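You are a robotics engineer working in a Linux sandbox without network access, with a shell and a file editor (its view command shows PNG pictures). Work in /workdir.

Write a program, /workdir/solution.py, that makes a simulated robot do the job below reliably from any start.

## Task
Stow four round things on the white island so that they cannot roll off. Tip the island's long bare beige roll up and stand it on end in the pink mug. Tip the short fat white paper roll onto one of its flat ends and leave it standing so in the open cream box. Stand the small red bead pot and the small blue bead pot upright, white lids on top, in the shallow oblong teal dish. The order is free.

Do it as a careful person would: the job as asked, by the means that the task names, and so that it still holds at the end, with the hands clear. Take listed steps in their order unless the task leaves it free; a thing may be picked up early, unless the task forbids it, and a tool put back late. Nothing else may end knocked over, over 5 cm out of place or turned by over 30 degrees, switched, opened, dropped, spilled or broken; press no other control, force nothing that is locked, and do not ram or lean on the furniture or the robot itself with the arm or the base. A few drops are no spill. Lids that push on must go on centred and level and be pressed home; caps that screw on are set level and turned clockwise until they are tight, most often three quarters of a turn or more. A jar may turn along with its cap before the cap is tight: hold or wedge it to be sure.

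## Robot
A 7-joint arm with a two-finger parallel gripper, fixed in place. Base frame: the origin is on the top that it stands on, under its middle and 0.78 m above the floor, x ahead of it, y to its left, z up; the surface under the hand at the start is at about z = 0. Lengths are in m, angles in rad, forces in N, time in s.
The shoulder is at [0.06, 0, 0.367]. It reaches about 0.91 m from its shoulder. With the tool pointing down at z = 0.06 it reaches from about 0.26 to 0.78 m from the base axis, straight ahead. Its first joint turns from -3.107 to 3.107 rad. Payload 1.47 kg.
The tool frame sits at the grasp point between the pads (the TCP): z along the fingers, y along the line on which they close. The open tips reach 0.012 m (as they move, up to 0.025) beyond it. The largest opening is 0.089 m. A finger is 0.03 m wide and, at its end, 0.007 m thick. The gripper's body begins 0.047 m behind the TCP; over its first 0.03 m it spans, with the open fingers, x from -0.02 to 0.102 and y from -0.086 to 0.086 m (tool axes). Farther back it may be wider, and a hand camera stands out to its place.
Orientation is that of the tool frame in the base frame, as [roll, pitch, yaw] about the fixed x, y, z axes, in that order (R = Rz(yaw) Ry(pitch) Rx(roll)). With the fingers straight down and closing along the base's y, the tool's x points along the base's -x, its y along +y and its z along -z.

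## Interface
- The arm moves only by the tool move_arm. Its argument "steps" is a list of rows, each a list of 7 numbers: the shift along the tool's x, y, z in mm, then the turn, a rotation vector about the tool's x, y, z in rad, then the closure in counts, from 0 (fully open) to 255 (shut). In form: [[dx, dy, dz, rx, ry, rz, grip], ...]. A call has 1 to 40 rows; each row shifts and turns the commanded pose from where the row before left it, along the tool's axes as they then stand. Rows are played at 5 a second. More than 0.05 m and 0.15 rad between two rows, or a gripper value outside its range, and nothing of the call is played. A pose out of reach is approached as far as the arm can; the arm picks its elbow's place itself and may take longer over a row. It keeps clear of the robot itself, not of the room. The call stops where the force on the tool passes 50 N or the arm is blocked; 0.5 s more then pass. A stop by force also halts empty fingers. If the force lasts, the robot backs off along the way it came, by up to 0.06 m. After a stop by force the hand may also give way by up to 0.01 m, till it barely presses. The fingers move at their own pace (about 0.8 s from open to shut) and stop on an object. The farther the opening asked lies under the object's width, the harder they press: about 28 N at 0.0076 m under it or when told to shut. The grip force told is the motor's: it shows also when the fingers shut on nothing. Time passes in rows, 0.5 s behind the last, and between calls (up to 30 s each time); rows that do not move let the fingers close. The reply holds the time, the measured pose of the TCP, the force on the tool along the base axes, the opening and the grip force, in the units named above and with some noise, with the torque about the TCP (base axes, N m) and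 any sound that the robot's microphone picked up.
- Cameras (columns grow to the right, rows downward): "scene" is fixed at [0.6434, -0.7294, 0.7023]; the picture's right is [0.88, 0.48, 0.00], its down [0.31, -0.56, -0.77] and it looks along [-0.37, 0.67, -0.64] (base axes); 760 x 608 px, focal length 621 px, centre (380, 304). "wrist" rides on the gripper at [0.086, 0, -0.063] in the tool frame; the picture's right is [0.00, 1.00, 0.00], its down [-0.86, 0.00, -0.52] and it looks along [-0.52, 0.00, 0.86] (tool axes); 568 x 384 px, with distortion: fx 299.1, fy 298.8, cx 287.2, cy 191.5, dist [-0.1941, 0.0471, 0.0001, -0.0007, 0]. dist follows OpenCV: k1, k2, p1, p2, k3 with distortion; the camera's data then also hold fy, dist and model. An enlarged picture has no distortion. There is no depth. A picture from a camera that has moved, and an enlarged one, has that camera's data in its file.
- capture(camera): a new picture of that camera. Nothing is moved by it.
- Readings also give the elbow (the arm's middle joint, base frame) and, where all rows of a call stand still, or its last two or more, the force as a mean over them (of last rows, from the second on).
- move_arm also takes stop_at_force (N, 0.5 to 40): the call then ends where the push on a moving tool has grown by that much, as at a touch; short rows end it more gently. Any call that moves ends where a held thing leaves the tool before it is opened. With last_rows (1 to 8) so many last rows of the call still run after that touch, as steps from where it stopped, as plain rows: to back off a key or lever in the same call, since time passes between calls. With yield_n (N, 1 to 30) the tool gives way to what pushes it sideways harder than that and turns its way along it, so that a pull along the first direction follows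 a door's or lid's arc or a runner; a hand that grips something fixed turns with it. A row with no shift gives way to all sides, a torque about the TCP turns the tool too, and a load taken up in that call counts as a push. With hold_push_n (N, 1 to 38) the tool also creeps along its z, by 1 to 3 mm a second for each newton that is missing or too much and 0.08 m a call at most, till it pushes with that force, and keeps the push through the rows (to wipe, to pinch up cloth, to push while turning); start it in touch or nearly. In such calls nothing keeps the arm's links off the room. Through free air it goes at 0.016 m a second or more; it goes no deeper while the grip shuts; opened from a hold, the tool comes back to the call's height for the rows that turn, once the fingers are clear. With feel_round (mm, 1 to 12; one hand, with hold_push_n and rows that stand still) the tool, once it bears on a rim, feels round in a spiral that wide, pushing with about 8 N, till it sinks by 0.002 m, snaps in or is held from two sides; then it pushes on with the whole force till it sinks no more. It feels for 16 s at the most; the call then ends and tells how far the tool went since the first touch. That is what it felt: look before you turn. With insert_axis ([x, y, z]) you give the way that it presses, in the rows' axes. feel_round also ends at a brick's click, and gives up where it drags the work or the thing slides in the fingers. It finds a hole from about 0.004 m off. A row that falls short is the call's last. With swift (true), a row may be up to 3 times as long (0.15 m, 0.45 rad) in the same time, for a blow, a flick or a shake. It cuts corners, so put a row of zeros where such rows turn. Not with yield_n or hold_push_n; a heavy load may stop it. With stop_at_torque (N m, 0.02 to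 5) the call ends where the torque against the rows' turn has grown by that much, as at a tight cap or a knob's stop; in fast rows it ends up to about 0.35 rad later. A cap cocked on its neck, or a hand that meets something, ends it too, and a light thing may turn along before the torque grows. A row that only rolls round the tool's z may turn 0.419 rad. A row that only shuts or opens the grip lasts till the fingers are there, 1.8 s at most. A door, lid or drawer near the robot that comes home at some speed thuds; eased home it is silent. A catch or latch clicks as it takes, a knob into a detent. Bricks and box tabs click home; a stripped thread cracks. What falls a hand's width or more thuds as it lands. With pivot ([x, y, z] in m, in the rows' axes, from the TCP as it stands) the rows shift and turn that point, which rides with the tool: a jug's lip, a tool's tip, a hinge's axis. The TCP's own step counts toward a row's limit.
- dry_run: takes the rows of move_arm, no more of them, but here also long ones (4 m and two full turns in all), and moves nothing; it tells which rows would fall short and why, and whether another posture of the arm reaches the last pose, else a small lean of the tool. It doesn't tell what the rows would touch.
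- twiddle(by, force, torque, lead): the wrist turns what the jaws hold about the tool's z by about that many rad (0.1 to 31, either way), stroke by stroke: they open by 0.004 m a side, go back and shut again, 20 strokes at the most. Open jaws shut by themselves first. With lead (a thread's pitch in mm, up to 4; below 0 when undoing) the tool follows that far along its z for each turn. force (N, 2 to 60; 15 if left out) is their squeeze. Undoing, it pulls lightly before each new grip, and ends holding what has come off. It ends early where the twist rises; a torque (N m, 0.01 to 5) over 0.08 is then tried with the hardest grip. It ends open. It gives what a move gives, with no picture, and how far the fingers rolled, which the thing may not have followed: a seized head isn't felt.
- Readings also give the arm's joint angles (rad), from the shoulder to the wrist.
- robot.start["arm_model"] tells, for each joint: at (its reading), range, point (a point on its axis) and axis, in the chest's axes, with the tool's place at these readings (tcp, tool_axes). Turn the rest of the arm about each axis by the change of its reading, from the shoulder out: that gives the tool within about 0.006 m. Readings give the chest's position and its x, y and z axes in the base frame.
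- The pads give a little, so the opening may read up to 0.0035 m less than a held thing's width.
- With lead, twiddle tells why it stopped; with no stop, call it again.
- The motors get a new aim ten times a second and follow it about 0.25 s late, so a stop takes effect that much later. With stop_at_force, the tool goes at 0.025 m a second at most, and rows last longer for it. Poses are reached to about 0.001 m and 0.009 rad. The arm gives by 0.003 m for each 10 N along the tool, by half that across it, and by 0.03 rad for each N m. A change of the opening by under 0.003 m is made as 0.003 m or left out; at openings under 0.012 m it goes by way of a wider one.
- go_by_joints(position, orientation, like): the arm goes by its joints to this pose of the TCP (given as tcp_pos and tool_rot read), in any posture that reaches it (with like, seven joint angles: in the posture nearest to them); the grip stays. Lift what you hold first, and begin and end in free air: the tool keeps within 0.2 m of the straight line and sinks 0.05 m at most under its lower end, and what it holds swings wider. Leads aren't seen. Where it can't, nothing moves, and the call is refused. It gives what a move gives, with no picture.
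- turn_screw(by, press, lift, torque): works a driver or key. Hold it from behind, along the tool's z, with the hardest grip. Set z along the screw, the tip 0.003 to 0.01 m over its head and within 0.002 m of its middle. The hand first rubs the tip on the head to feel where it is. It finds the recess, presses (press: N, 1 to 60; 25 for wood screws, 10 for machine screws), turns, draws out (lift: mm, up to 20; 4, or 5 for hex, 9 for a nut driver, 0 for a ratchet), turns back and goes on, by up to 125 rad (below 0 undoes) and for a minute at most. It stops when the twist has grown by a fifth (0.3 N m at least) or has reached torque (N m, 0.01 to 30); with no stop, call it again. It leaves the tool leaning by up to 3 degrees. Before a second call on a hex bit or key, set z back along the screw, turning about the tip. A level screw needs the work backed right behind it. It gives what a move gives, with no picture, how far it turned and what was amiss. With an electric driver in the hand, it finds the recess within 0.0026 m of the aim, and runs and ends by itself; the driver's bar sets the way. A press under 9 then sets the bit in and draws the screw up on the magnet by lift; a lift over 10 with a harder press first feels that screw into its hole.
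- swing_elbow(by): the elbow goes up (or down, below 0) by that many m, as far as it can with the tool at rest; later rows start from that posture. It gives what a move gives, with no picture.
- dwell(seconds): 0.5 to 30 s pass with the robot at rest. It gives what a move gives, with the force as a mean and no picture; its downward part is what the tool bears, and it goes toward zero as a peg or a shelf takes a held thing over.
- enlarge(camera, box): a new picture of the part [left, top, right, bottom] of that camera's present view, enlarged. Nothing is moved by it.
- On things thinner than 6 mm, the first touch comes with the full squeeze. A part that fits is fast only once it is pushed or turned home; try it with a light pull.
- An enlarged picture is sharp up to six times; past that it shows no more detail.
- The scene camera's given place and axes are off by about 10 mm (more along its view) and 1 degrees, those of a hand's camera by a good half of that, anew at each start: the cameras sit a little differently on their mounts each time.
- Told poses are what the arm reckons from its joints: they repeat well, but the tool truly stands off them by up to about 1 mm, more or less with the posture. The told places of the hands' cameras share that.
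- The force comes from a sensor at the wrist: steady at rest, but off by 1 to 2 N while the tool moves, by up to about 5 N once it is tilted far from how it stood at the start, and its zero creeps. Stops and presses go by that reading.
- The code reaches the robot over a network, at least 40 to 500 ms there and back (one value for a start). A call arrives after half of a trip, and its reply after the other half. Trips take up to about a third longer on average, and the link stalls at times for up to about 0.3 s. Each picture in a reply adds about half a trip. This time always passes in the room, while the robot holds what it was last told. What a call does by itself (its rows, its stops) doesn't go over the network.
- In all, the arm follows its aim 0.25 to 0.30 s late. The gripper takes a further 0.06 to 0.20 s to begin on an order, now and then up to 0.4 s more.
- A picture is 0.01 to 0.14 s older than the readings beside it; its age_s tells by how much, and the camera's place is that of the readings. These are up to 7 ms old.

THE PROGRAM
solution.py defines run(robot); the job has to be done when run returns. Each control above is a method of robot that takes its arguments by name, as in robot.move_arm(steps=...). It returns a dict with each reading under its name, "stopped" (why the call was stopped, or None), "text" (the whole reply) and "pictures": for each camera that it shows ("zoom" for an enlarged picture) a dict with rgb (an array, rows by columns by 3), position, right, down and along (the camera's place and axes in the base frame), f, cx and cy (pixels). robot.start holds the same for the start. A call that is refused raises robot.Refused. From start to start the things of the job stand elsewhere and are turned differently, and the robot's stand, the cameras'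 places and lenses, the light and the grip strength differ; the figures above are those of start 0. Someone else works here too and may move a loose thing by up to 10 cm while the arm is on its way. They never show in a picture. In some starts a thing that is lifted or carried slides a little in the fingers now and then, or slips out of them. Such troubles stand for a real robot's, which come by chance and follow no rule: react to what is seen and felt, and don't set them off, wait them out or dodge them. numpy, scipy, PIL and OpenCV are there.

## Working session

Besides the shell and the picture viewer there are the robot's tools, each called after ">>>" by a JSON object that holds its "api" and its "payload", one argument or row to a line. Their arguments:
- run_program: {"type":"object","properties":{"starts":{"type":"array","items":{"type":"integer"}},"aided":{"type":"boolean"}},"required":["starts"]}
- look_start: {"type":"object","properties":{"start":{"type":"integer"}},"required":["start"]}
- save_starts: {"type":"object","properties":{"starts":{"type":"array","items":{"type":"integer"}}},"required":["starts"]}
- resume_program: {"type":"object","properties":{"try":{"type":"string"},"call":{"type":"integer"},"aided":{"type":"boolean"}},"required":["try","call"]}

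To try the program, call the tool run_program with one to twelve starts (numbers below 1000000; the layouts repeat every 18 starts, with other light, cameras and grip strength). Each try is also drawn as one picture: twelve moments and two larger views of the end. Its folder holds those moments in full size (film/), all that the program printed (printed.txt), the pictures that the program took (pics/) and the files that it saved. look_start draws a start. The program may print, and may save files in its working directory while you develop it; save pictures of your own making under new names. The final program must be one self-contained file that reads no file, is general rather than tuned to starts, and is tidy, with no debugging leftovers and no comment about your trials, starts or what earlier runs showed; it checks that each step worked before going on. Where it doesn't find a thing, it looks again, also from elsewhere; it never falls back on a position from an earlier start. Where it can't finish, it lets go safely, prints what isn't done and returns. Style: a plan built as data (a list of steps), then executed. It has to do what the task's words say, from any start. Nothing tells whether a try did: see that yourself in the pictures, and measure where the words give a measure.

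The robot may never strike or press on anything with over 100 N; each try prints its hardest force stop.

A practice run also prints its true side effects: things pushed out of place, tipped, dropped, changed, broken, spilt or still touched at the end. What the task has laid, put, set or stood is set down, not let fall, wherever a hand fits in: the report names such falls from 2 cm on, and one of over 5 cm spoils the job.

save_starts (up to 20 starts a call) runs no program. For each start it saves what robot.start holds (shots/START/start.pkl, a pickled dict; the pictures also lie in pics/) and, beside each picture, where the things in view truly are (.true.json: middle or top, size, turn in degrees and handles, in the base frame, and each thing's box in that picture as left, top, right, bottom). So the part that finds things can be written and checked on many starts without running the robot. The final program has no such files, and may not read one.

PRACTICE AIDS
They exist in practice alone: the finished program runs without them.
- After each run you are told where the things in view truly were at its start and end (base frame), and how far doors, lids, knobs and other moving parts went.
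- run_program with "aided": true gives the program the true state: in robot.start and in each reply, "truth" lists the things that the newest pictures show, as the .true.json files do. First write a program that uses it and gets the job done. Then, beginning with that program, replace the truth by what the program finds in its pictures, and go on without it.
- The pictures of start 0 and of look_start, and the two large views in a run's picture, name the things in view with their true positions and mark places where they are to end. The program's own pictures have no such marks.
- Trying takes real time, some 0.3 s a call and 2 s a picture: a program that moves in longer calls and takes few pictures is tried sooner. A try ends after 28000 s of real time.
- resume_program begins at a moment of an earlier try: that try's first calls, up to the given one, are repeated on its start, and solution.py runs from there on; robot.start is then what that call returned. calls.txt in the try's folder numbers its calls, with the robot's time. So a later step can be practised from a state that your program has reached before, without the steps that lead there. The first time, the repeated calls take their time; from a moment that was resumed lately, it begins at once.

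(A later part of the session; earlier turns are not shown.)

```bash
cd /workdir && cat src/p4*.py src/p5*.py
```

```text
# ---------------------------------------------------------------------------------------------- the model of the island

WORK_RADIUS = 1.05
CAMERA_DOUBT = {"scene": [0.012, 0.012, 0.02, 0.02, 0.02, 0.02], "wrist": [0.006, 0.006, 0.01, 0.012, 0.012, 0.012]}


def places_near(middle, radius, step):
    x, y = grid_of(*[np.arange(-radius, radius, step)] * 2)
    places = np.column_stack([x + middle[0], y + middle[1], 0 * x])
    return places[(np.hypot(x, y) < radius) & (norm(places) < WORK_RADIUS) & (norm(places) > 0.13)]


def usual_way(name):
    return "lying" if "roll" in name else "standing"


def apart(kind, a, b):
    """How far a thing's ends or corners move from one pose to another."""
    tilt = norm(np.cross(a[:3, 2], b[:3, 2]))
    turn = 0 if kind.handle or not kind.period else abs(np.sin(angle_about(UP, a[:3, 0], b[:3, 0]) * np.pi / kind.period))
    return norm((a - b)[:3, 3]) + kind.reach * (tilt + turn * kind.period / np.pi)


def cells_of(points):
    return np.clip(np.rint((points - MAP_LOW) / CELL).astype(np.int32)[..., :2], 0, np.subtract(MAP_SHAPE[:2], 1))


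def outside_of(places):
    """For each cell of the map, how far it lies outside the area between these places and the robot."""
    area = np.ones(MAP_SHAPE[:2], np.uint8)
    cv2.fillConvexPoly(area, cv2.convexHull(cells_of(np.vstack([places, np.zeros(3)]))[:, ::-1].copy()), 0)
    return CELL * ndimage.distance_transform_edt(area)


def unseen_heights(places):
    """How high things are taken to stand where no picture has shown them: higher away from the work."""
    near = (outside_of(places) < 0.22) | (outside_of(np.zeros((1, 3))) < 0.38)
    return np.where(near, UNSEEN_NEAR, UNSEEN_FAR)


class World:
    """Where the things are, as the pictures show it."""

    def __init__(self, space):
        self.space, self.things = space, space.things
        self.corrections = {camera: np.eye(4) for camera in CAMERA_DOUBT}
        self.bare = np.zeros(MAP_SHAPE[:2], bool)
        self.doubted = set()

    def knows(self, name):
        return name in self.things and name not in self.doubted

    def balls(self, but=None):
        skins = [moved_balls(pose, skin_balls(KINDS[name], 0.006))
                 for name, pose in self.things.items() if name != but and self.knows(name)]
        return np.vstack([np.zeros((0, 4))] + skins)

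    @property
    def places(self):
        return np.array([pose[:3, 3] for pose in self.things.values()]).reshape(-1, 3)

    def sights(self, name, pictures):
        others = self.balls(but=name)
        return [Sight(picture, KINDS[name], others) for picture in pictures]

    def find(self, name, pictures, ways, middle=(0, 0), radius=WORK_RADIUS, least=0.3):
        """The best pose of a thing in these pictures, or None if they do not speak for it enough."""
        sights, places = self.sights(name, pictures), places_near(middle, radius, KINDS[name].search_step)
        for pose, score in search(sights, places, ways, 6 if radius > 0.2 else 3):
            if score > least and mean_fit(sights, pose)[0] > (0.45 if "white" in KINDS[name].colours else 0.35):
                return pose
        return None

    def trusts(self, picture):
        """Whether a picture's camera is known well enough to match it with others."""
        return picture.camera == "wrist" or not np.allclose(self.corrections["scene"], np.eye(4))

    def glimpse(self, name, pictures):
        """A first guess at a thing's pose, from single pictures."""
        poses = (self.find(name, [picture], [usual_way(name)], least=0.05) for picture in pictures)
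        return next((pose for pose in poses if pose is not None), None)

    def seek(self, name, pictures):
        """Searches the pictures for a thing, unless they bear out well where it is thought to be."""
        if name in self.things:
            fit, weight = mean_fit(self.sights(name, pictures), self.things[name])
            if fit > 0.52 and weight > 2:
                return
            del self.things[name]
        pose = self.find(name, pictures, [usual_way(name)], least=0.15)
        if pose is not None:
            self.things[name] = pose

    def best_near(self, name, pictures, freedom, sizes):
        """The pose near a thing's present one that fits best, slid along its axis or within ever larger multiples
        of some freedom. Also that fit, or None if the pictures do not show the place."""
        kind, sights, old = KINDS[name], self.sights(name, pictures), self.things[name]
        best, (fit, weight) = old, mean_fit(sights, old)
        if weight < 0.15:
            return old, None
        starts, most = [(old, size) for size in sizes], fit + 0.02
        if name == self.space.held:
            slid = shifted(old, np.outer(np.arange(-0.8, 0.8, 0.004 / kind.body.high) * kind.body.high, old[:3, 2]))
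            starts.insert(1, (slid[np.argmax(evidence(sights, slid, 0.002, limits=weights(sights, old)))], 1))
        for seed, (start, size) in enumerate(starts):
            pose = refined(sights, refined(sights, start, size * freedom, seed)[0], 0.5 * freedom, seed)[0]
            new_fit = mean_fit(sights, pose)[0]
            merit = new_fit - 0.1 * np.tanh(apart(kind, old, pose) / 0.015)
            if merit > most:
                best, fit, most = pose, new_fit, merit
            if fit > 0.72:
                break
        return best, fit

    def settle(self, name, pictures):
        """Fits a thing that may rest on others or lean. Tells whether the pictures bear it out."""
        kind = KINDS[name]
        freedom = (sliding if kind.hollow else tumbling)(kind, 0.003)
        self.things[name], fit = self.best_near(name, pictures, freedom, (1, 3, 60 * kind.reach))
        return fit is None or fit > 0.35

    def in_hand(self, name, pictures, tool):
        """The pose of a thing that may have slid or swivelled between the pads. The hand's camera tells depth
        poorly, so small changes are believed only in part."""
        (x, y, z, tcp), old = tool[:3].T, self.things[name]
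        freedom = np.array([np.pad(0.003 * x, (0, 3)), np.pad(0.003 * z, (0, 3)), pivoting(old, tcp, y, 0.05)])
        seen = self.best_near(name, pictures, freedom, (1, 2, 3, 4, 6))[0]
        belief = 1 - 1 / (1 + (apart(KINDS[name], old, seen) / 0.008) ** 2)
        return nudged(old, belief * np.hstack([(seen - old)[:3, 3], turn_between(old, seen)])[None])[0]

    def contents(self, container):
        return [step["thing"] for step in PLAN if step["into"] == container and self.is_stowed(**step)]

    def is_stowed(self, thing, into):
        """Whether a thing stands on its end on the floor of a container, by where both were last seen."""
        return self.knows(thing) and self.knows(into) and thing != self.space.held and self.stands_in(thing, into)

    def stands_in(self, thing, into):
        kind, hollow, pose = KINDS[thing], KINDS[into].hollow, np.linalg.inv(self.things[into]) @ self.things[thing]
        axis = pose[:3, 2] * (1 if kind.has_lid else np.sign(pose[2, 2]))
        foot = pose[:3, 3] - kind.body.high * axis
        inside = replace(hollow, low=-1).distance(foot) < 0.009 - kind.body.corner
        return bool(inside and abs(foot[2] - hollow.low) < 0.014 and axis[2] > np.cos(0.45 if kind.reach > 0.1 else 0.25))

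    def recheck(self, name, pictures, closely=False):
        """Follows a thing that new pictures show elsewhere. Tells whether they show it (True), show that it is
        gone (False) or do not tell (None)."""
        kind, old, sights = KINDS[name], self.things[name], self.sights(name, pictures)
        old_fit, weight = mean_fit(sights, old)
        if weight < 0.25 or (old_fit > 0.55 and not closely):
            return None if weight < 0.25 else True
        pose = refined(sights, old, sliding(kind, 0.005))[0]
        if mean_fit(sights, pose)[0] < 0.55:
            way = "lying" if abs(old[2, 2]) < 0.7 else "standing"
            other = self.find(name, pictures, [way], old[:2, 3], 0.15, evidence(sights, pose[None])[0].clip(0) + 0.12)
            pose = pose if other is None else other
        fit = mean_fit(sights, pose)[0]
        if fit > 0.4 and (fit > old_fit + 0.02 if closely else fit > old_fit + 0.12 and apart(kind, old, pose) > 0.008):
            for thing in self.contents(name):
                self.things[thing] = shifted(self.things[thing], pose[:3, 3] - old[:3, 3])
            self.things[name] = pose
        return bool(fit > 0.33)

    def calibrate(self, pictures):
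        """Corrects the cameras' mounts and the things' places so that all pictures agree."""
        names, sightings = list(self.things), []
        for index, name in enumerate(names):
            kind, pose = KINDS[name], self.things[name]
            for sight in self.sights(name, pictures):
                if not self.trusts(sight.picture):
                    seen = self.find(name, [sight.picture], [usual_way(name)], pose[:2, 3], 0.15, 0.05)
                else:
                    seen = refined([sight], pose, sliding(kind, 0.008))[0] if sight.judge(pose[None])[1] > 0.2 else None
                if seen is not None:
                    fit, weight = sight.judge(seen[None])
                    if fit > 0.4 and weight > 0.3:
                        sightings.append((index, sight.picture, np.ravel(sight.picture.project(seen[:3, 3])[:2])))
        places = np.array([self.things[name][:3, 3] for name in names])
        doubts = np.array(list(CAMERA_DOUBT.values()))

        def misses(x):
            for camera, twist in zip(CAMERA_DOUBT, x[:12].reshape(2, 6) * doubts):
                self.corrections[camera] = nudged(np.eye(4), twist[None])[0]
            moved = places + np.pad(0.02 * x[12:].reshape(-1, 2), ((0, 0), (0, 1)))
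            off = np.array([picture.project(moved[index])[:2] - seen for index, picture, seen in sightings]).reshape(-1, 2)
            return np.concatenate([(off / (1 + dot(off, off)[:, None] / softness ** 2) ** 0.35).ravel(), 0.5 * x])

        x = np.zeros(12 + 2 * len(names))
        for softness in (30, 6, 1.5):
            x = least_squares(misses, x).x
        misses(x)
        for name, shift in zip(names, 0.02 * x[12:].reshape(-1, 2)):
            pose = shifted(self.things[name], [*shift, 0])
            self.things[name] = refined(self.sights(name, pictures), pose, sliding(KINDS[name], 0.004))[0]

    def free_depths(self, picture):
        """How far each pixel's ray is free: to the bare top, or to a known thing that shows its own colours.
        Also the pixels that show something unknown."""
        depths, fitting = picture.robot_depths, picture.colour("grey") + (picture.rgb.max(axis=-1) < 70)
        for name, pose in self.things.items():
            own = picture.depths(moved_balls(pose, skin_balls(KINDS[name], 0.006)))
            colours = sum(picture.colour(colour) for colour in KINDS[name].colours)
            depths, fitting = np.minimum(depths, own), np.where(own < depths, colours, fitting)
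        bare = picture.bare_top()
        free = np.where(np.where(depths < 9, fitting > 0.3, bare), depths, 0).astype(np.float32)
        return cv2.erode(free, disc(3)), ~bare & (cv2.erode(depths, disc(3)) == 9)

    @staticmethod
    def uncarved(cells, picture, free_depths):
        u, v, depth = picture.project(np.float32(MAP_LOW + CELL * cells))
        return cells[(picture.read(free_depths, u, v) < depth + CELL) | (depth < 0.02)]

    def map_clutter(self, pictures, studied=()):
        """Maps how high other things may stand, by carving out all that the pictures show to be free.
        Of what is left, that counts as flat which never hides a bit of the top that shows from elsewhere,
        if it was seen from three sides, or from two near the studied places."""
        cells = np.indices(MAP_SHAPE, np.int16).reshape(3, -1).T
        floor = MAP_LOW + CELL * cells[::MAP_SHAPE[2]]
        bare, sides, unknowns = np.zeros(len(floor), bool), np.zeros((8, len(floor)), bool), []
        for picture in pictures:
            free, unknown = self.free_depths(picture)
            unknowns.append(unknown)
            cells = np.vstack([self.uncarved(some, picture, free) for some in np.array_split(cells, 20)])
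            u, v, depth = picture.project(floor)
            bare |= (picture.read(free, u, v) > 8.9) & (depth > 0)
            side = (angle_about(UP, EAST, (picture.pose[:3, 3] - floor) * [1, 1, 0]) * 4 / np.pi + 8).astype(int) % 8
            sides[side, np.arange(len(floor))] |= picture.shows(floor)
        self.bare = bare.reshape(MAP_SHAPE[:2])
        solids = [(prism, shifted(np.eye(4), at)) for prism, at in STAND + [(replace(STAND[0][0], low=0), STAND[0][1])]]
        solids += [(replace(KINDS[name], hollow=None), pose) for name, pose in self.things.items() if self.knows(name)]
        for solid, pose in solids:
            inverse = np.float32(np.linalg.inv(pose))
            cells = cells[solid.distance(carried(inverse, np.float32(MAP_LOW + CELL * cells))) > 1.2 * CELL]
        witnesses = np.zeros(len(cells))
        for picture, unknown in zip(pictures, unknowns):
            ground = np.float32((picture.ground_points() - MAP_LOW) / CELL)
            hides = unknown & (cv2.remap(np.float32(self.bare), ground[..., 1], ground[..., 0], cv2.INTER_LINEAR) > 0.9)
            u, v, depth = picture.project(np.float32(MAP_LOW + CELL * cells))
            witnesses += (picture.read(cv2.dilate(np.float32(hides), disc(1)), u, v) > 0.5) & (depth > 0)
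        volume = np.zeros(MAP_SHAPE, np.int8)
        volume[tuple(cells.T)] = 1 + witnesses
        levels = CELL * (np.arange(MAP_SHAPE[2], dtype=np.float32) + 0.5)
        grounded = (levels * np.logical_and.accumulate(volume > 0, axis=2)).max(axis=2)
        held_up = levels <= ndimage.maximum_filter(grounded, 7)[..., None]
        jutting = (volume > 3) & (levels < 0.15)
        jutting &= ndimage.binary_propagation(grounded > 0.05, np.ones((3, 3)), jutting.any(axis=2) | (grounded > 0))[..., None]
        sure = ((volume > 2) & held_up) | jutting
        proven, hull = (levels * sure).max(axis=2), (levels * (sure | ((volume > 0) & held_up))).max(axis=2)
        hull[tuple(cells_of(self.balls()[:, :3]).T)] = 0
        needed = np.min([np.full(len(floor), 3)] + [np.where(norm(floor - place) < 0.3, 2, 3) for place in studied], axis=0)
        unseen = np.where((sides.sum(axis=0) >= needed).reshape(MAP_SHAPE[:2]), 0, unseen_heights(self.places))
        self.space.set_clutter(np.minimum(hull, np.maximum(ndimage.maximum_filter(proven + 0.02 * (proven > 0), 7), unseen)))
# ---------------------------------------------------------------------------------------------- planning a transfer

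BACK_OFF = 0.09
SKEWS = (-0.7, -0.5, -0.25, 0, 0.25, 0.5, 0.7)


def release_gap(kind):
    return min(2 * kind.body.corner + 0.018, OPEN_GAP)


def shortfall(room, wanted):
    return np.maximum(1 - room / wanted, 0) ** 2


@cache
def holds_for(kind, skews=(0,)):
    """Ways to hold a round thing across its axis, square to the pads or askew between them: its poses in the
    tool's axes, and a cost for each."""
    radius, half = kind.body.corner, kind.body.high
    tip, stations = tip_reach(2 * radius), np.linspace(-0.3, 1, 6 if half > 0.1 else 4) * (half - 0.013)
    angle, along, depth, skew = grid_of(np.arange(36) * np.pi / 18, stations, [0.009, 0.013, 0.019], skews)
    axes = np.column_stack([np.cos(angle), np.tan(skew), np.sin(angle)]) * np.cos(skew)[:, None]
    holds = pose_of(np.outer(tip - depth, UP) - along[:, None] * axes, NORTH, axes)
    x, _, z = np.moveaxis(carried(holds, np.outer(np.arange(-half, half, 0.001), UP)), -1, 0)
    touch = 0.001 * ((np.abs(x) < PAD_HALF_WIDTH) & (z < tip) & (z > tip - PAD_LENGTH)).sum(axis=1)
    hand = hand_balls(OPEN_GAP)
    room = (kind.distance(carried(np.linalg.inv(holds), hand[:, :3])) - hand[:, 3]).min(axis=1)
    wanted = min(OPEN_GAP / 2 - radius, 0.016)
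    cost = 2 * shortfall(touch, 0.032) + shortfall(room, wanted) + 3 * np.abs(along) + 20 * (0.019 - depth)
    good = (touch > 0.02) & (room > 0.005)
    return holds[good], (cost + 2 * np.abs(skew))[good]


def spun(poses, count, either_end=False):
    """A round thing's poses that are the same as these: turned about its axis, and maybe end for end."""
    poses = np.reshape(poses, (-1, 1, 4, 4))
    axes = poses[..., :3, 2]
    level = np.where(np.abs(axes[..., 2:]) > 0.95, poses[..., :3, 0], unit(np.cross(axes, UP)))
    headings = turned(level, axes, np.arange(count) * 2 * np.pi / count)
    return np.concatenate([pose_of(poses[..., :3, 3], headings, end * axes).reshape(-1, 4, 4)
                           for end in ((1, -1) if either_end else (1,))])


@dataclass
class Visit:
    """Where the hand takes or leaves a thing. Empty, it goes straight along its fingers from or to the posture
    clear; loaded, it goes through the shifts in lift from or to the posture raised."""
    hold: np.ndarray
    thing: np.ndarray
    lift: np.ndarray
    clear: np.ndarray
    raised: np.ndarray
    gap: float
    cost: float

    @property
    def tool(self):
        return self.thing @ np.linalg.inv(self.hold)


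def backed(tool, by=BACK_OFF):
    return shifted(tool, -by * tool[..., :3, 2])


class Site:
    """All visits of the hand to a thing that has one of some poses, narrowed down step by step."""

    def __init__(self, space, name, holds, poses, pose_costs, gap, lifts):
        self.space, self.name, self.holds, self.kind = space, name, holds, KINDS[name]
        self.empty, self.shut = hand_balls(gap), hand_balls(2 * self.kind.body.corner)
        self.gap, self.poses, self.lifts = gap, poses, np.asarray(lifts)
        self.hold, self.pose = grid_of(np.arange(len(holds)), np.arange(len(poses)))
        self.tool = poses[self.pose] @ np.linalg.inv(holds)[self.hold]
        self.cost = np.broadcast_to(pose_costs, len(poses))[self.pose] + 0.0
        self.keep((self.tool[:, 2, 2] < 0.2) & space.arm.may_reach(self.tool))
        both = np.vstack([self.empty, self.shut])
        height = (np.float32(self.tool[:, 2]) @ np.float32(np.vstack([both[:, :3].T, np.ones(len(both))])) - np.float32(both[:, 3])).min(axis=1)
        self.cost += 1.5 * shortfall(height, 0.009)
        self.keep(height > 0.003)

    def keep(self, which):
        self.hold, self.pose, self.tool, self.cost = (a[which] for a in (self.hold, self.pose, self.tool, self.cost))

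    def cheapest(self):
        """For each hold, the least cost of a visit with it."""
        least = np.full(len(self.holds), np.inf)
        np.minimum.at(least, self.hold, self.cost)
        return least

    def room(self, poses, balls, **options):
        return self.space.least_room(poses, balls, ignore=[self.name], **options)

    def shun(self, tools):
        """Makes visits dearer that are like some which have failed."""
        for tool in tools:
            self.cost += 2 * np.exp(-norm((self.tool - tool)[:, :3, 3]) / 0.03 - norm((self.tool - tool)[:, :3, 2]) / 0.4)
        return self

    def check_hand(self):
        for back in (0, 0.02, 0.045, BACK_OFF):
            room = self.room(backed(self.tool, back), self.empty, top=False)
            self.cost += (2 if back == 0 else 0.7) * shortfall(room, 0.02 + 0.15 * back)
            self.keep(room > 0.004 + 0.08 * back)
        return self

    def visits(self, now, rivals, rng, most=350):
        """The visits that the whole arm can make, from among those that are cheapest with their hold's rivals."""
        if not len(self.cost):
            return []
        arm = self.space.arm
        chosen = np.argsort(self.cost + rivals[self.hold] + rng.gumbel(size=len(self.cost)) * 0.4)[:1200]
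        q, awkward = arm.postures(self.tool[chosen], now)
        awkward = (awkward + 0.15 * rng.random(awkward.shape)).reshape(len(chosen), 8, -1)
        q = q[np.arange(len(chosen))[:, None], awkward.argmin(axis=2) + np.arange(8) * awkward.shape[2]].reshape(-1, 7)
        chosen = np.repeat(chosen, 8)
        cost = self.cost[chosen] + awkward.min(axis=2).ravel()
        order = np.argsort(cost + rivals[self.hold[chosen]] + rng.gumbel(size=len(cost)) * 0.25)[:4 * most]
        order = order[np.isfinite(cost[order])]
        order = order[self.space.arm_room(q[order], self.empty)[0] > 0.012][:most]
        if not len(order):
            return []
        chosen, q, cost = chosen[order], q[order], cost[order]
        tool, things = self.tool[chosen], self.poses[self.pose[chosen]]
        out, good = arm.follow(q, tool, backed(tool))
        room = self.space.arm_room(out[:, ::3], self.empty)[0].min(axis=1)
        found, load = [], thing_balls(self.kind)
        for extra, lift in enumerate(self.lifts):
            up, fine, lift_room, load_room = q, good.copy(), room, np.inf
            for start, end in zip(np.vstack([np.zeros(3), lift]), lift):
                track, reached = arm.follow(up, shifted(tool, start), shifted(tool, end))
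                up, fine = track[:, -1], fine & reached
                lift_room = np.minimum(lift_room, self.space.arm_room(up, self.shut)[0])
                for shift in np.linspace(start, end, int(norm(end - start) / 0.025) + 2)[1:]:
                    lift_room = np.minimum(lift_room, self.room(shifted(tool, shift), self.shut) + 0.008)
                    load_room = np.minimum(load_room, self.room(shifted(things, shift), load, top=False))
            fine &= (lift_room > 0.012) & (load_room > self.least_load_room)
            total = cost + 0.4 * extra + 2 * shortfall(lift_room, 0.035) + 1.5 * shortfall(load_room, 0.012)
            found += [(self.hold[chosen[k]], Visit(self.holds[self.hold[chosen[k]]], things[k], lift, out[k, -1], up[k], self.gap, total[k]))
                      for k in np.flatnonzero(fine)]
        return found


class Pick(Site):
    """Taking a thing up: straight, or first out from under something."""
    least_load_room = -0.003

    def __init__(self, space, name, holds):
        kind, pose = KINDS[name], space.things[name]
        poses = spun(pose, 24 if abs(pose[2, 2]) > 0.95 else 60, not kind.has_lid)
        super().__init__(space, name, holds, poses, 0, self.opening(kind), self.ways_on(pose))

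    @staticmethod
    def opening(kind):
        return min(2 * kind.body.corner + 0.028, OPEN_GAP)

    @staticmethod
    def ways_on(pose):
        out = np.outer([0, 0.05, 0.05], unit(pose[:3, 3] * [1, 1, 0]))
        return [np.outer([0.015, 0.03, 0.08], UP), np.outer([0.015, 0.015, 0.1], UP) + out]


class Drag(Pick):
    """Drawing a thing along the top towards the robot. A grip askew will do for that, and reaches farther."""

    @staticmethod
    def opening(kind):
        return OPEN_GAP

    @staticmethod
    def ways_on(pose):
        home = -unit(pose[:3, 3] * [1, 1, 0])
        return [np.outer([0, length], turned(home, UP, angle)) + 0.005 * UP
                for length in (0.11, 0.06) for angle in (0, -0.5, 0.5)]


class Put(Site):
    """Setting a thing down from straight above."""
    least_load_room = 0.005

    def __init__(self, space, name, holds, poses, costs, rise):
        super().__init__(space, name, holds, poses, costs, release_gap(KINDS[name]), [np.outer([0.015, rise], UP)])


def stowing_spots(space, name, into):
    """Where a thing's middle may be when it stands in a container: in the middle of that, or at either end of
    an oblong one. Also a cost for each spot."""
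    hollow = KINDS[into].hollow
    x, y = grid_of([-0.04, 0.04], [-0.02, 0, 0.02]) if hollow.half_x > hollow.half_y else grid_of([0], [0])
    spots = np.column_stack([x, y, np.full(len(x), hollow.low + KINDS[name].body.high)])
    return carried(space.things[into], spots), 7 * np.abs(y)


def stowing_site(space, name, into, holds):
    spots, costs = stowing_spots(space, name, into)
    poses = spun(pose_of(spots, EAST, UP), 24, len(holds) == 1 and not KINDS[name].has_lid)
    depth = KINDS[into].body.high - KINDS[into].hollow.low
    return Put(space, name, holds, poses, np.resize(np.repeat(costs, 24), len(poses)), depth + 0.045)


def resting_site(world, name, holds, rng):
    """Free places among the things, in easy reach, where a thing can be laid or stood to take it anew."""
    kind, space = KINDS[name], world.space
    spots = places_near((0, 0), 0.72, 0.02)
    cells = tuple(cells_of(spots).T)
    spots = spots[(outside_of(world.places)[cells] < 0.05) & (norm(spots) > 0.3)]
    lying = resting_poses(kind, "lying", kind.body.high * np.pi / 11.5)
    poses = shifted(lying, spots[:, None]).reshape(-1, 4, 4)
    if kind.reach < 0.1:
        poses = np.concatenate([poses, shifted(resting_poses(kind, "standing", 1), spots)])
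    room = space.least_room(poses, thing_balls(kind), ignore=[name], top=False)
    standing, radius = poses[:, 2, 2] > 0.5, norm(poses[:, :3, 3])
    across = np.where(standing, 0, 1 - np.abs(dot(poses[:, :3, 2], poses[:, :3, 3])) / radius)
    costs = 4 * shortfall(room, 0.09) + 3 * np.abs(radius - 0.52) + 0.3 * across + 0.3 * rng.random(len(poses))
    costs += np.where(world.bare[tuple(cells_of(poses[:, :3, 3]).T)], 0, 1) + np.where(standing, 0, 1)
    best = [k for mask in (standing, ~standing) for k in np.flatnonzero(mask)[np.argsort(costs[mask])[:6]] if room[k] > 0.02]
    if not best:
        raise Trouble("there is no free place to set it down")
    turns = [spun(poses[k], 24 if standing[k] else 2, not kind.has_lid) for k in best]
    return Put(space, name, holds, np.concatenate(turns), np.repeat(costs[best], [len(t) for t in turns]), 0.06)


def plan_transfer(space, pick, put, hold_costs, now, rng):
    """The cheapest pair of visits that takes a thing and leaves it at the other site, or None."""
    pick.keep(np.isfinite(pick.cost + put.cheapest()[pick.hold]))
    put.keep(np.isfinite(pick.check_hand().cheapest()[put.hold]))
    pick.keep(np.isfinite(put.check_hand().cheapest()[pick.hold]))
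    for _ in range(3 if len(pick.cost) else 0):
        takes = pick.visits(now, hold_costs + put.cheapest(), rng)
        rivals = np.full(len(hold_costs), np.inf)
        for hold, visit in takes:
            rivals[hold] = min(rivals[hold], visit.cost + hold_costs[hold])
        leaves = put.visits(now, rivals, rng) if takes else []
        pairs = sorted(((hold_costs[hold] + take.cost + leave.cost + 0.2 * norm(take.raised - leave.raised), take, leave)
                        for hold, take in takes for same, leave in leaves if same == hold), key=lambda pair: pair[0])
        for _, take, leave in pairs[:40:8]:
            if space.holding(pick.name).route(take.raised, leave.raised, loaded_hand(pick.kind, take.hold), rng) is not None:
                return take, leave
    return None


def plan_drag(space, name, now, rng):
    """The cheapest visit that draws a thing nearer, or None."""
    holds, costs = holds_for(KINDS[name], SKEWS)
    visits = Drag(space, name, holds).check_hand().visits(now, costs, rng)
    return min(visits, key=lambda item: costs[item[0]] + item[1].cost)[1] if visits else None


def plan_leaving(put, now, rng):
    """The cheapest visit that leaves a thing which is in the hand already, or None."""
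    visits = [visit for _, visit in put.check_hand().visits(now, np.zeros(1), rng)]
    for visit in sorted(visits, key=lambda visit: visit.cost + 0.2 * norm(visit.raised - now))[:40:5]:
        if put.space.route(now, visit.raised, loaded_hand(put.kind, visit.hold), rng) is not None:
            return visit
    return None
```

```bash
cd /workdir && cat src/p2*.py
```

```text
# ---------------------------------------------------------------------------------------------- the robot's body

OPEN_GAP = 0.0888
PAD_HALF_WIDTH, PAD_LENGTH = 0.015, 0.039

# Capsules round the links: link, two end points and a radius. A link's axes are its own joint's axis, the
# next joint's axis and their cross product; its origin is the next joint's point.
LINK_CAPSULES = [
    (0, (-0.22, 0, 0), (0, 0, 0), 0.052),
    (0, (0, 0, 0), (0, 0.06, 0), 0.055),
    (1, (0.075, -0.293, 0), (0.075, -0.21, 0), 0.055),
    (1, (0.075, -0.21, 0), (0, -0.16, 0), 0.052),
    (1, (0, -0.16, 0), (0, -0.08, 0), 0.050),
    (2, (-0.08, 0, 0.052), (0, 0.02, 0), 0.055),
    (2, (0, 0.02, 0), (0, -0.065, 0), 0.052),
    (3, (-0.07, -0.343, 0.078), (-0.07, -0.25, 0), 0.048),
    (3, (-0.07, -0.25, 0), (0, -0.245, 0), 0.048),
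    (4, (-0.245, 0, 0), (-0.145, 0, 0), 0.046),
    (4, (-0.145, 0, 0), (-0.07, -0.048, 0), 0.038),
    (4, (-0.07, -0.048, 0), (0, -0.045, 0), 0.038),
    (4, (0, -0.045, 0), (0, 0.03, 0), 0.044),
    (5, (0.015, -0.097, 0.076), (0, -0.1, 0), 0.046),
    (5, (0.01, -0.075, 0.06), (0, -0.05, 0.02), 0.035),
    (5, (0, -0.1, 0), (0, -0.02, 0), 0.042),
]

# The robot's stand: plate, foot and pole, each with the place of its middle.
STAND = [
    (Prism(0.142, 0.172, 0.002, 0.066, 0.102), (0, 0.04, 0)),
    (cylinder(0.125, 0, 0.07), (0, 0, 0)),
    (cylinder(0.047, 0.1, 0.125), (-0.1, 0.17, 0)),
    (cylinder(0.030, 0.1, 2.0), (-0.1, 0.17, 0)),
]


def balls_at(radius, xs, ys, zs):
    x, y, z = grid_of(xs, ys, zs)
    return np.column_stack([x, y, z, np.full(len(x), radius)])


def balls_along(radius, a, b, spacing):
    count = int(np.ceil(norm(np.subtract(a, b)) / spacing)) + 1
    return np.column_stack([np.linspace(a, b, count), np.full(count, radius)])


# Balls (x, y, z, radius) that fill the gripper's body, the block on its back and the camera on its stalk.
PALM = np.vstack([
    balls_at(0.012, [-0.009, 0.019], np.linspace(-0.04, 0.04, 5), [-0.058]),
    balls_at(0.029, [0.004], [-0.025, 0, 0.025], [-0.08]),
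    balls_at(0.036, [0.002], [-0.018, 0.018], [-0.11]),
    balls_at(0.041, [0], [-0.012, 0.012], [-0.14, -0.165]),
    balls_at(0.014, [-0.045], [-0.007, 0.007], [-0.09, -0.11]),
    balls_at(0.021, [0.0925], [0], [-0.082]),
    balls_along(0.008, (0.07, 0, -0.097), (0.045, 0, -0.114), 0.016),
])


def tip_reach(gap):
    """How far the finger tips stand beyond the TCP at this opening."""
    return np.sqrt(0.055 ** 2 - (gap / 2 - 0.009) ** 2) - 0.0301


def finger_balls(gap):
    inner, tip = gap / 2, tip_reach(gap)
    pivot = np.array([0, inner + 0.0115, tip - 0.045])
    knuckle = np.array([0, np.interp(gap, [0, 0.042, OPEN_GAP], [0.047, 0.065, 0.080]),
                        np.interp(gap, [0, 0.042, OPEN_GAP], [-0.044, -0.049, -0.068])])
    one = np.vstack([
        balls_at(0.0035, [-0.0125, 0, 0.0125], [inner + 0.0035], tip - np.linspace(0.003, 0.0355, 4)),
        balls_at(0.005, [-0.004, 0.004], [inner + 0.009], tip - np.array([0.013, 0.024, 0.035])),
        balls_at(0.008, [-0.007, 0.007], [pivot[1]], [pivot[2]]),
        np.column_stack([np.linspace(pivot, knuckle, 4)[1:], np.full(3, 0.008)]),
        balls_at(0.009, [0], [(knuckle[1] + 0.045) / 2], [(knuckle[2] - 0.085) / 2]),
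    ])
    return np.vstack([one, one * [1, -1, 1, 1]])


def hand_balls(gap):
    return np.vstack([finger_balls(gap), PALM])


def thing_balls(kind):
    """Balls that fill a round thing, in its own axes."""
    radius, half = kind.body.corner, kind.body.high
    around = np.linspace(0, 2 * np.pi, 12, endpoint=False)
    ring = (radius - 0.004) * np.column_stack([np.cos(around), np.sin(around)])
    rims = [np.column_stack([ring, np.full((12, 2), [end * (half - 0.004), 0.004])]) for end in (-1, 1)]
    return np.vstack([balls_along(radius, (0, 0, radius - half), (0, 0, half - radius), 0.016)] + rims)


def moved_balls(pose, balls):
    centres = carried(pose, balls[:, :3])
    return np.concatenate([centres, np.broadcast_to(balls[:, 3:], centres.shape[:-1] + (1,))], axis=-1)


def loaded_hand(kind, hold):
    """Balls that fill the hand and a thing that has the pose hold in the tool's axes."""
    return np.vstack([hand_balls(2 * kind.body.corner), moved_balls(hold, thing_balls(kind))])


class Arm:
    """The arm's kinematics. Neighbouring joint axes are square to each other, so each joint's angle is the
    angle between the axis before it and the axis after it."""

    def __init__(self, start):
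        model, chest = start["arm_model"], np.array(start["chest axes"])
        points = np.vstack([model["point"], model["tcp"]]) @ chest + start["chest position"]
        axes = unit(np.vstack([EAST, np.vstack([model["axis"], model["tool_axes"][0]]) @ chest]))
        self.low, self.high = np.array(model["range"]).T
        self.zero = np.array(model["at"]) - angle_about(axes[1:-1], axes[:-2], axes[2:])
        self.shoulder = points[0]
        frames = np.stack([axes[1:-1], axes[2:], np.cross(axes[1:-1], axes[2:])], axis=1)
        self.offsets = np.einsum("kij,kj->ki", frames, np.diff(points, axis=0))
        upper = self.offsets[1, 1] + self.offsets[2, 0] - 1j * self.offsets[2, 2]
        fore = self.offsets[3, 1] + self.offsets[4, 0] + 1j * self.offsets[3, 2]
        self.lengths, self.slants = np.abs([upper, fore]), np.angle([upper, fore])
        self.stretched = self.zero[3] + self.slants[0] - self.slants[1]
        chains = [(link, balls_along(r, a, b, r)) for link, a, b, r in LINK_CAPSULES]
        self.balls = np.vstack([balls for _, balls in chains])
        self.link = np.concatenate([np.full(len(balls), link) for link, balls in chains])

    def frames(self, q):
        """The origins (.., 7, 3) and axes (.., 7, 3, 3) of the links."""
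        q = np.asarray(q, float)
        before, own = (np.broadcast_to(v, q.shape[:-1] + (3,)) for v in (EAST, UP))
        point, origins, frames = self.shoulder, [], []
        for k in range(7):
            before, own = own, turned(before, own, q[..., k] - self.zero[k])
            frames.append(np.stack([before, own, np.cross(before, own)], axis=-2))
            point = point + self.offsets[k] @ frames[-1]
            origins.append(point)
        return np.stack(origins, axis=-2), np.stack(frames, axis=-3)

    def body(self, q):
        """The tool's pose and the balls round the links."""
        origins, frames = self.frames(q)
        centres = origins[..., self.link, :] + np.einsum("bi,...bij->...bj", self.balls[:, :3],
                                                         frames[..., self.link, :, :])
        radii = np.broadcast_to(self.balls[:, 3:], centres.shape[:-1] + (1,))
        tool = pose_of(origins[..., 6, :], frames[..., 6, 1, :], frames[..., 6, 0, :])
        return tool, np.concatenate([centres, radii], axis=-1)

    def leeway(self, q):
        """How far a posture is from the joints' ends and from the stretched elbow."""
        return np.minimum(np.minimum(q - self.low, self.high - q).min(axis=-1), q[..., 3] - self.stretched - 0.1)

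    def may_reach(self, poses):
        way = poses[..., :3, 3] - self.shoulder
        along = dot(way, poses[..., :3, 2])
        across = np.sqrt(np.maximum(dot(way, way) - along ** 2, 0))
        wrist = np.hypot(along - self.offsets[5, 1] - self.offsets[6, 0], across - abs(self.offsets[5, 2]))
        return wrist < self.lengths.sum() - 0.004

    def postures(self, poses, now):
        """Postures (n, m, 7) that reach each of n poses, with how awkward each is (inf where there is none)."""
        tool_x, a6, tcp = (poses[:, None, :3, k] for k in (0, 2, 3))
        a5 = turned(tool_x, a6, np.tile(np.linspace(-np.pi, np.pi, 60, endpoint=False), 2))
        side = np.repeat([1, -1], 60)
        wrist = tcp - (self.offsets[5, 1] + self.offsets[6, 0]) * a6 - self.offsets[5, 2] * np.cross(a5, a6)
        span, line = norm(wrist - self.shoulder), unit(wrist - self.shoulder)
        upper, fore = self.lengths
        with np.errstate(invalid="ignore", divide="ignore"):
            rise = np.arccos((span ** 2 + upper ** 2 - fore ** 2) / (2 * span * upper)) + self.slants[0]
            fall = np.arccos((span ** 2 + fore ** 2 - upper ** 2) / (2 * span * fore)) - self.slants[1]
            square = a5 - dot(a5, line)[..., None] * line
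            swivel = side * np.arccos(-dot(a5, line) / (np.tan(fall) * norm(square)))
        a3 = np.cross(line, turned(unit(square), line, swivel))
        a2, a4 = turned(line, a3, -rise), turned(line, a3, fall)
        a1 = unit(np.cross(UP, a2))
        families = []
        for a1 in (a1, -a1):
            axes = np.stack(np.broadcast_arrays(EAST, UP, a1, a2, a3, a4, a5, a6, tool_x), axis=-2)
            families.append(wrapped(self.zero + angle_about(axes[..., 1:-1, :], axes[..., :-2, :], axes[..., 2:, :])))
        q = np.concatenate(families, axis=1)
        leeway = self.leeway(q)
        sag = np.tile(np.maximum(0.7 + dot(turned(line, a3, np.pi / 2), UP), 0), 2)
        awkward = (1.5 * sag + 0.12 * norm(q - now) + 2 * np.maximum(0.4 - leeway, 0)
                   + 0.5 * np.maximum(np.abs(q[..., 2]) - 1.4, 0) + 0.3 * np.maximum(np.abs(q[..., 4]) - 1.8, 0))
        return q, np.where(leeway > 0.1, awkward, np.inf)

    def follow(self, q, start, end):
        """The postures (n, steps, 7) that the arm takes on straight ways from postures q at poses start to
        poses end, and whether it gets there with leeway."""
        count = max(2, int(np.ceil(norm(end[..., :3, 3] - start[..., :3, 3]).max() / 0.015)))
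        track, good = [q], np.ones(len(q), bool)
        for part in np.linspace(0, 1, count + 1)[1:]:
            aim = shifted(end, (1 - part) * (start[..., :3, 3] - end[..., :3, 3]))
            for _ in range(3):
                origins, frames = self.frames(q)
                tool = pose_of(origins[:, 6], frames[:, 6, 1], frames[:, 6, 0])
                error = np.hstack([aim[..., :3, 3] - origins[:, 6], turn_between(tool, aim)])
                points = np.concatenate([np.broadcast_to(self.shoulder, (len(q), 1, 3)), origins[:, :6]], axis=1)
                rates = np.concatenate([np.cross(frames[:, :, 0], origins[:, 6:] - points), frames[:, :, 0]], axis=2)
                gram = np.swapaxes(rates, 1, 2) @ rates + 1e-5 * np.eye(6)
                q = q + np.clip((rates @ np.linalg.solve(gram, error[..., None]))[..., 0], -0.3, 0.3)
            good &= (norm(error) < 0.002) & (self.leeway(q) > 0.07) & (np.abs(q - track[-1]).max(axis=1) < 0.3)
            track.append(q)
        return np.stack(track, axis=1), good

    def own_room(self, links, hand):
        """How far the arm's outer parts (balls of the links and of the hand) keep from its inner ones."""
        def between(a, b):
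            a, b = np.float32(a), np.float32(b)
            squares = (dot(a[..., :3], a[..., :3])[..., None] + dot(b[..., :3], b[..., :3])[..., None, :]
                       - 2 * a[..., :3] @ np.swapaxes(b[..., :3], -1, -2))
            return (np.sqrt(np.maximum(squares, 0)) - a[..., 3, None] - b[..., None, :, 3]).min(axis=(-1, -2))

        inner = links[..., self.link <= 1, :]
        at_wrist = (self.link >= 4) & (self.balls[:, 0] > -0.1)
        wrist, forearm = links[..., at_wrist, :], links[..., (self.link >= 2) & ~at_wrist, :]
        return np.minimum.reduce([between(wrist, inner), between(hand, inner), between(hand, forearm) + 0.015])


# ---------------------------------------------------------------------------------------------- free space

CELL = 0.01
MAP_LOW, MAP_SHAPE = np.array([-0.7, -1.1, 0.0]), (195, 220, 46)
UNSEEN_NEAR, UNSEEN_FAR = 0.26, 0.45


class Space:
    """What the robot must keep clear of: the island's top, its own stand, the known things and the clutter."""

    def __init__(self, arm):
        self.arm = arm
        self.things, self.held = {}, None
        self.set_clutter(np.full(MAP_SHAPE[:2], UNSEEN_NEAR))

    def set_clutter(self, heights):
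        """Makes a grid of the distances to a map of heights."""
        self.heights, levels = heights, np.arange(MAP_SHAPE[2], dtype=np.float32)
        self.clutter = np.full(MAP_SHAPE, 99, np.float32)
        for level in range(MAP_SHAPE[2]):
            free = np.uint8((heights < level * CELL) | (heights == 0))
            beside, within = (cv2.distanceTransform(mask, cv2.DIST_L2, 5).clip(0, 99) for mask in (free, 1 - free))
            np.minimum(self.clutter, np.hypot(beside[..., None], np.maximum(levels - level, 0)), out=self.clutter)
            self.clutter[..., level] -= np.minimum(within, heights / CELL - level + 1) * (1 - free)
        self.clutter = CELL * (self.clutter - 0.5)

    def holding(self, name):
        other = copy(self)
        other.held = name
        return other

    def clutter_distance(self, points):
        cells = (points - MAP_LOW) / CELL
        above = np.maximum(points[..., 2] - (MAP_SHAPE[2] - 1) * CELL, 0)
        return ndimage.map_coordinates(self.clutter, np.moveaxis(cells, -1, 0), order=1, mode="nearest") + above

    def room(self, balls, ignore=(), top=True, stand=True):
        """For each ball, how far it keeps from everything."""
        centres = balls[..., :3]
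        d = self.clutter_distance(centres)
        if top:
            d = np.minimum(d, centres[..., 2])
        if stand:
            near = np.hypot(centres[..., 0], centres[..., 1] - 0.04) < 0.38
            d[near] = np.minimum.reduce([d[near]] + [p.distance(centres[near] - at) for p, at in STAND])
        for name, pose in self.things.items():
            if name not in ignore and name != self.held:
                near = norm(centres - pose[:3, 3]) < KINDS[name].reach + 0.13
                d[near] = np.minimum(d[near], KINDS[name].distance((centres[near] - pose[:3, 3]) @ pose[:3, :3]))
        return d - balls[..., 3]

    def least_room(self, poses, balls, **options):
        """For each of many poses, how far a body that fills these balls keeps from everything."""
        parts = np.array_split(poses, len(poses) // 1000 + 1)
        return np.concatenate([self.room(moved_balls(some, balls), **options).min(axis=-1) for some in parts])

    def arm_room(self, q, hand):
        """How far the links keep from everything, and the robot from itself; also the hand's balls at q."""
        tool, links = self.arm.body(q)
        hand = moved_balls(tool, hand)
        outer = self.room(links[..., self.arm.link >= 1, :]).min(axis=-1)
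        return np.minimum(outer, self.arm.own_room(links, hand)), hand

    def route(self, start, goal, hand, rng):
        """Postures between which the arm can go straight in its joints from start to goal, or None."""
        def rooms(corners, count):
            part = np.linspace(0, 1, count, endpoint=False)[:, None]
            q = corners[:, :-1, None] + part * np.diff(corners, axis=1)[:, :, None]
            q = np.concatenate([q.reshape(len(corners), -1, 7), corners[:, -1:]], axis=1)
            links, balls = self.arm_room(q, hand)
            strides = norm(np.diff(balls[..., :3], axis=1)).max(axis=-1)
            return np.minimum(links, self.room(balls).min(axis=-1)), strides

        def lack(corners, count, wanted):
            room, strides = rooms(corners, count)
            gone = np.concatenate([np.zeros((len(corners), 1)), np.cumsum(strides, axis=1)], axis=1)
            needed = np.minimum(wanted, np.minimum(room[:, :1] + 0.1 * gone, room[:, -1:] + 0.1 * (gone[:, -1:] - gone)))
            return np.maximum(needed - room - 0.002, 0), gone[:, -1]

        best = np.linspace(start, goal, 4)
        if not lack(best[None], 20, 0.035)[0].any():
            return best[[0, -1]]
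        spread = 0.3 + 0.15 * np.abs(goal - start)
        for attempt in range(16):
            corners = np.repeat(best[None], 60, axis=0)
            jitter = rng.normal(size=(59, 2, 7)) + rng.normal(size=(59, 1, 7))
            corners[1:, 1:3] += jitter * spread * rng.uniform(0.05, 1, (59, 1, 1)) ** 2
            corners[:, 1:3] = np.clip(corners[:, 1:3], self.arm.low + 0.15, self.arm.high - 0.15)
            corners[:, 1:3, 3] = np.maximum(corners[:, 1:3, 3], self.arm.stretched + 0.2)
            short, length = lack(corners, 9, 0.045)
            cost = length + 0.1 * norm(np.diff(corners, axis=1)).sum(axis=1) + 40 * short.max(axis=1) + 3 * short.sum(axis=1)
            best = corners[np.argmin(cost)]
            if attempt >= 2 and not lack(best[None], 30, 0.03 if attempt < 8 else 0.018)[0].any():
                return best
        return None


# ---------------------------------------------------------------------------------------------- moving

class Driver:
    """Sends moves to the robot, and keeps its latest readings and the pose of what it holds."""

    def __init__(self, robot, space):
        self.robot, self.space, self.arm = robot, space, space.arm
        self.reading = robot.start
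        self.closure, self.hold = 0, None
        self.rng = np.random.default_rng(0)

    @property
    def pose(self):
        x, _, z = Rotation.from_euler("xyz", self.reading["tool_rot"]).as_matrix().T
        return pose_of(self.reading["tcp_pos"], x, z)

    @property
    def joints(self):
        return np.array(self.reading["joint angles"])

    @property
    def gap(self):
        return self.reading["finger_gap"]

    @property
    def hand(self):
        return loaded_hand(KINDS[self.space.held], self.hold) if self.space.held else hand_balls(self.gap)

    def note(self, reading):
        """Takes in a reply of the robot. Tells why the move was stopped, if it was."""
        self.reading, name = reading, self.space.held
        if name:
            self.space.things[name] = self.pose @ self.hold
            if self.gap < 2 * KINDS[name].body.corner - 0.012:
                self.space.held = None
                raise Trouble("it has slipped out of the fingers")
        return reading["stopped"]

    def carry(self, name, pose):
        """Takes note that a thing with about this pose is clamped between the pads."""
        hold = np.linalg.inv(self.pose) @ pose
        self.space.held, self.hold = name, pose_of(hold[:3, 3] * [1, 0, 1], NORTH, hold[:3, 2] * [1, 0, 1])
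        self.note(self.reading)

    def grip(self, gap):
        """Sets the fingers' opening, which lets go of what they hold. An opening of 0 squeezes."""
        self.closure = int(np.clip(round(255 * (1 - gap / 0.0905)) - 2, 0, 255)) if gap > 0 else 255
        self.space.held = None
        self.note(self.robot.move_arm(steps=[[0, 0, 0, 0, 0, 0, self.closure]]))

    def wait(self, seconds):
        self.note(self.robot.dwell(seconds=seconds))

    def slide(self, goal, stride=0.02, **options):
        """Goes straight to a pose. Tells why the move was stopped, if it was."""
        start = self.pose
        way = start[:3, :3].T @ (goal[:3, 3] - start[:3, 3])
        turn = start[:3, :3].T @ turn_between(start, goal)
        count = int(np.clip(np.ceil(max(norm(way) / stride, norm(turn) / 0.08)), 1, 40))
        shifts = Rotation.from_rotvec(-np.arange(count)[:, None] * turn / count).apply(way * 1000 / count)
        steps = [[*shift.tolist(), *(turn / count).tolist(), self.closure] for shift in shifts]
        return self.note(self.robot.move_arm(steps=steps, **options))

    def hop(self, goal, longest):
        """Goes by the joints towards a posture, no farther than keeps the tool near a straight line.
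        Tells whether that was all the way, and whether the arm took the posture asked for."""
        start = self.joints
        for part in (1, 0.75, 0.5, 0.35, 0.25, 0.15, 0.1):
            track = np.linspace(start, start + part * (goal - start), 9)
            tools = self.arm.body(track)[0]
            places = tools[:, :3, 3]
            bow = norm(places - np.linspace(places[0], places[-1], 9)).max()
            sink = places[[0, -1], 2].min() - places[:, 2].min()
            if np.abs(track[-1] - start).max() < longest and bow < 0.06 and sink < 0.02:
                break
        stopped = self.note(self.robot.go_by_joints(position=places[-1].tolist(), orientation=roll_pitch_yaw(tools[-1]),
                                                    like=track[-1].tolist()))
        if stopped:
            raise Trouble(stopped)
        return part == 1, np.abs(self.joints - track[-1]).max() < 0.2

    def retreat(self):
        """Feels its way a little farther from things: up, or back along the fingers, or between the two."""
        start, back = self.pose, -self.pose[:3, 2]
        ends = shifted(start, 0.05 * unit(np.array([UP, UP + back, back + 0.1 * UP])))
        track, good = self.arm.follow(np.tile(self.joints, (3, 1)), start, ends)
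        links, hand = self.space.arm_room(track[:, 1:], self.hand)
        room = np.minimum(links, self.space.room(hand).min(axis=-1)).mean(axis=1)
        if good.any():
            self.slide(ends[np.argmax(np.where(good, room, -np.inf))], 0.005, stop_at_force=6)

    def travel(self, goal):
        """Goes to a posture along a clear route."""
        for longest in (1.5, 0.7, 0.4):
            corners = self.space.route(self.joints, goal, self.hand, self.rng)
            if corners is None:
                self.retreat()
                continue
            ahead, on_route = list(corners[1:]), True
            while ahead and on_route:
                try:
                    arrived, on_route = self.hop(ahead[0], longest)
                except self.robot.Refused:
                    break
                if arrived and on_route:
                    ahead.pop(0)
            if not ahead:
                return
        raise Trouble("the arm finds no clear way")
```

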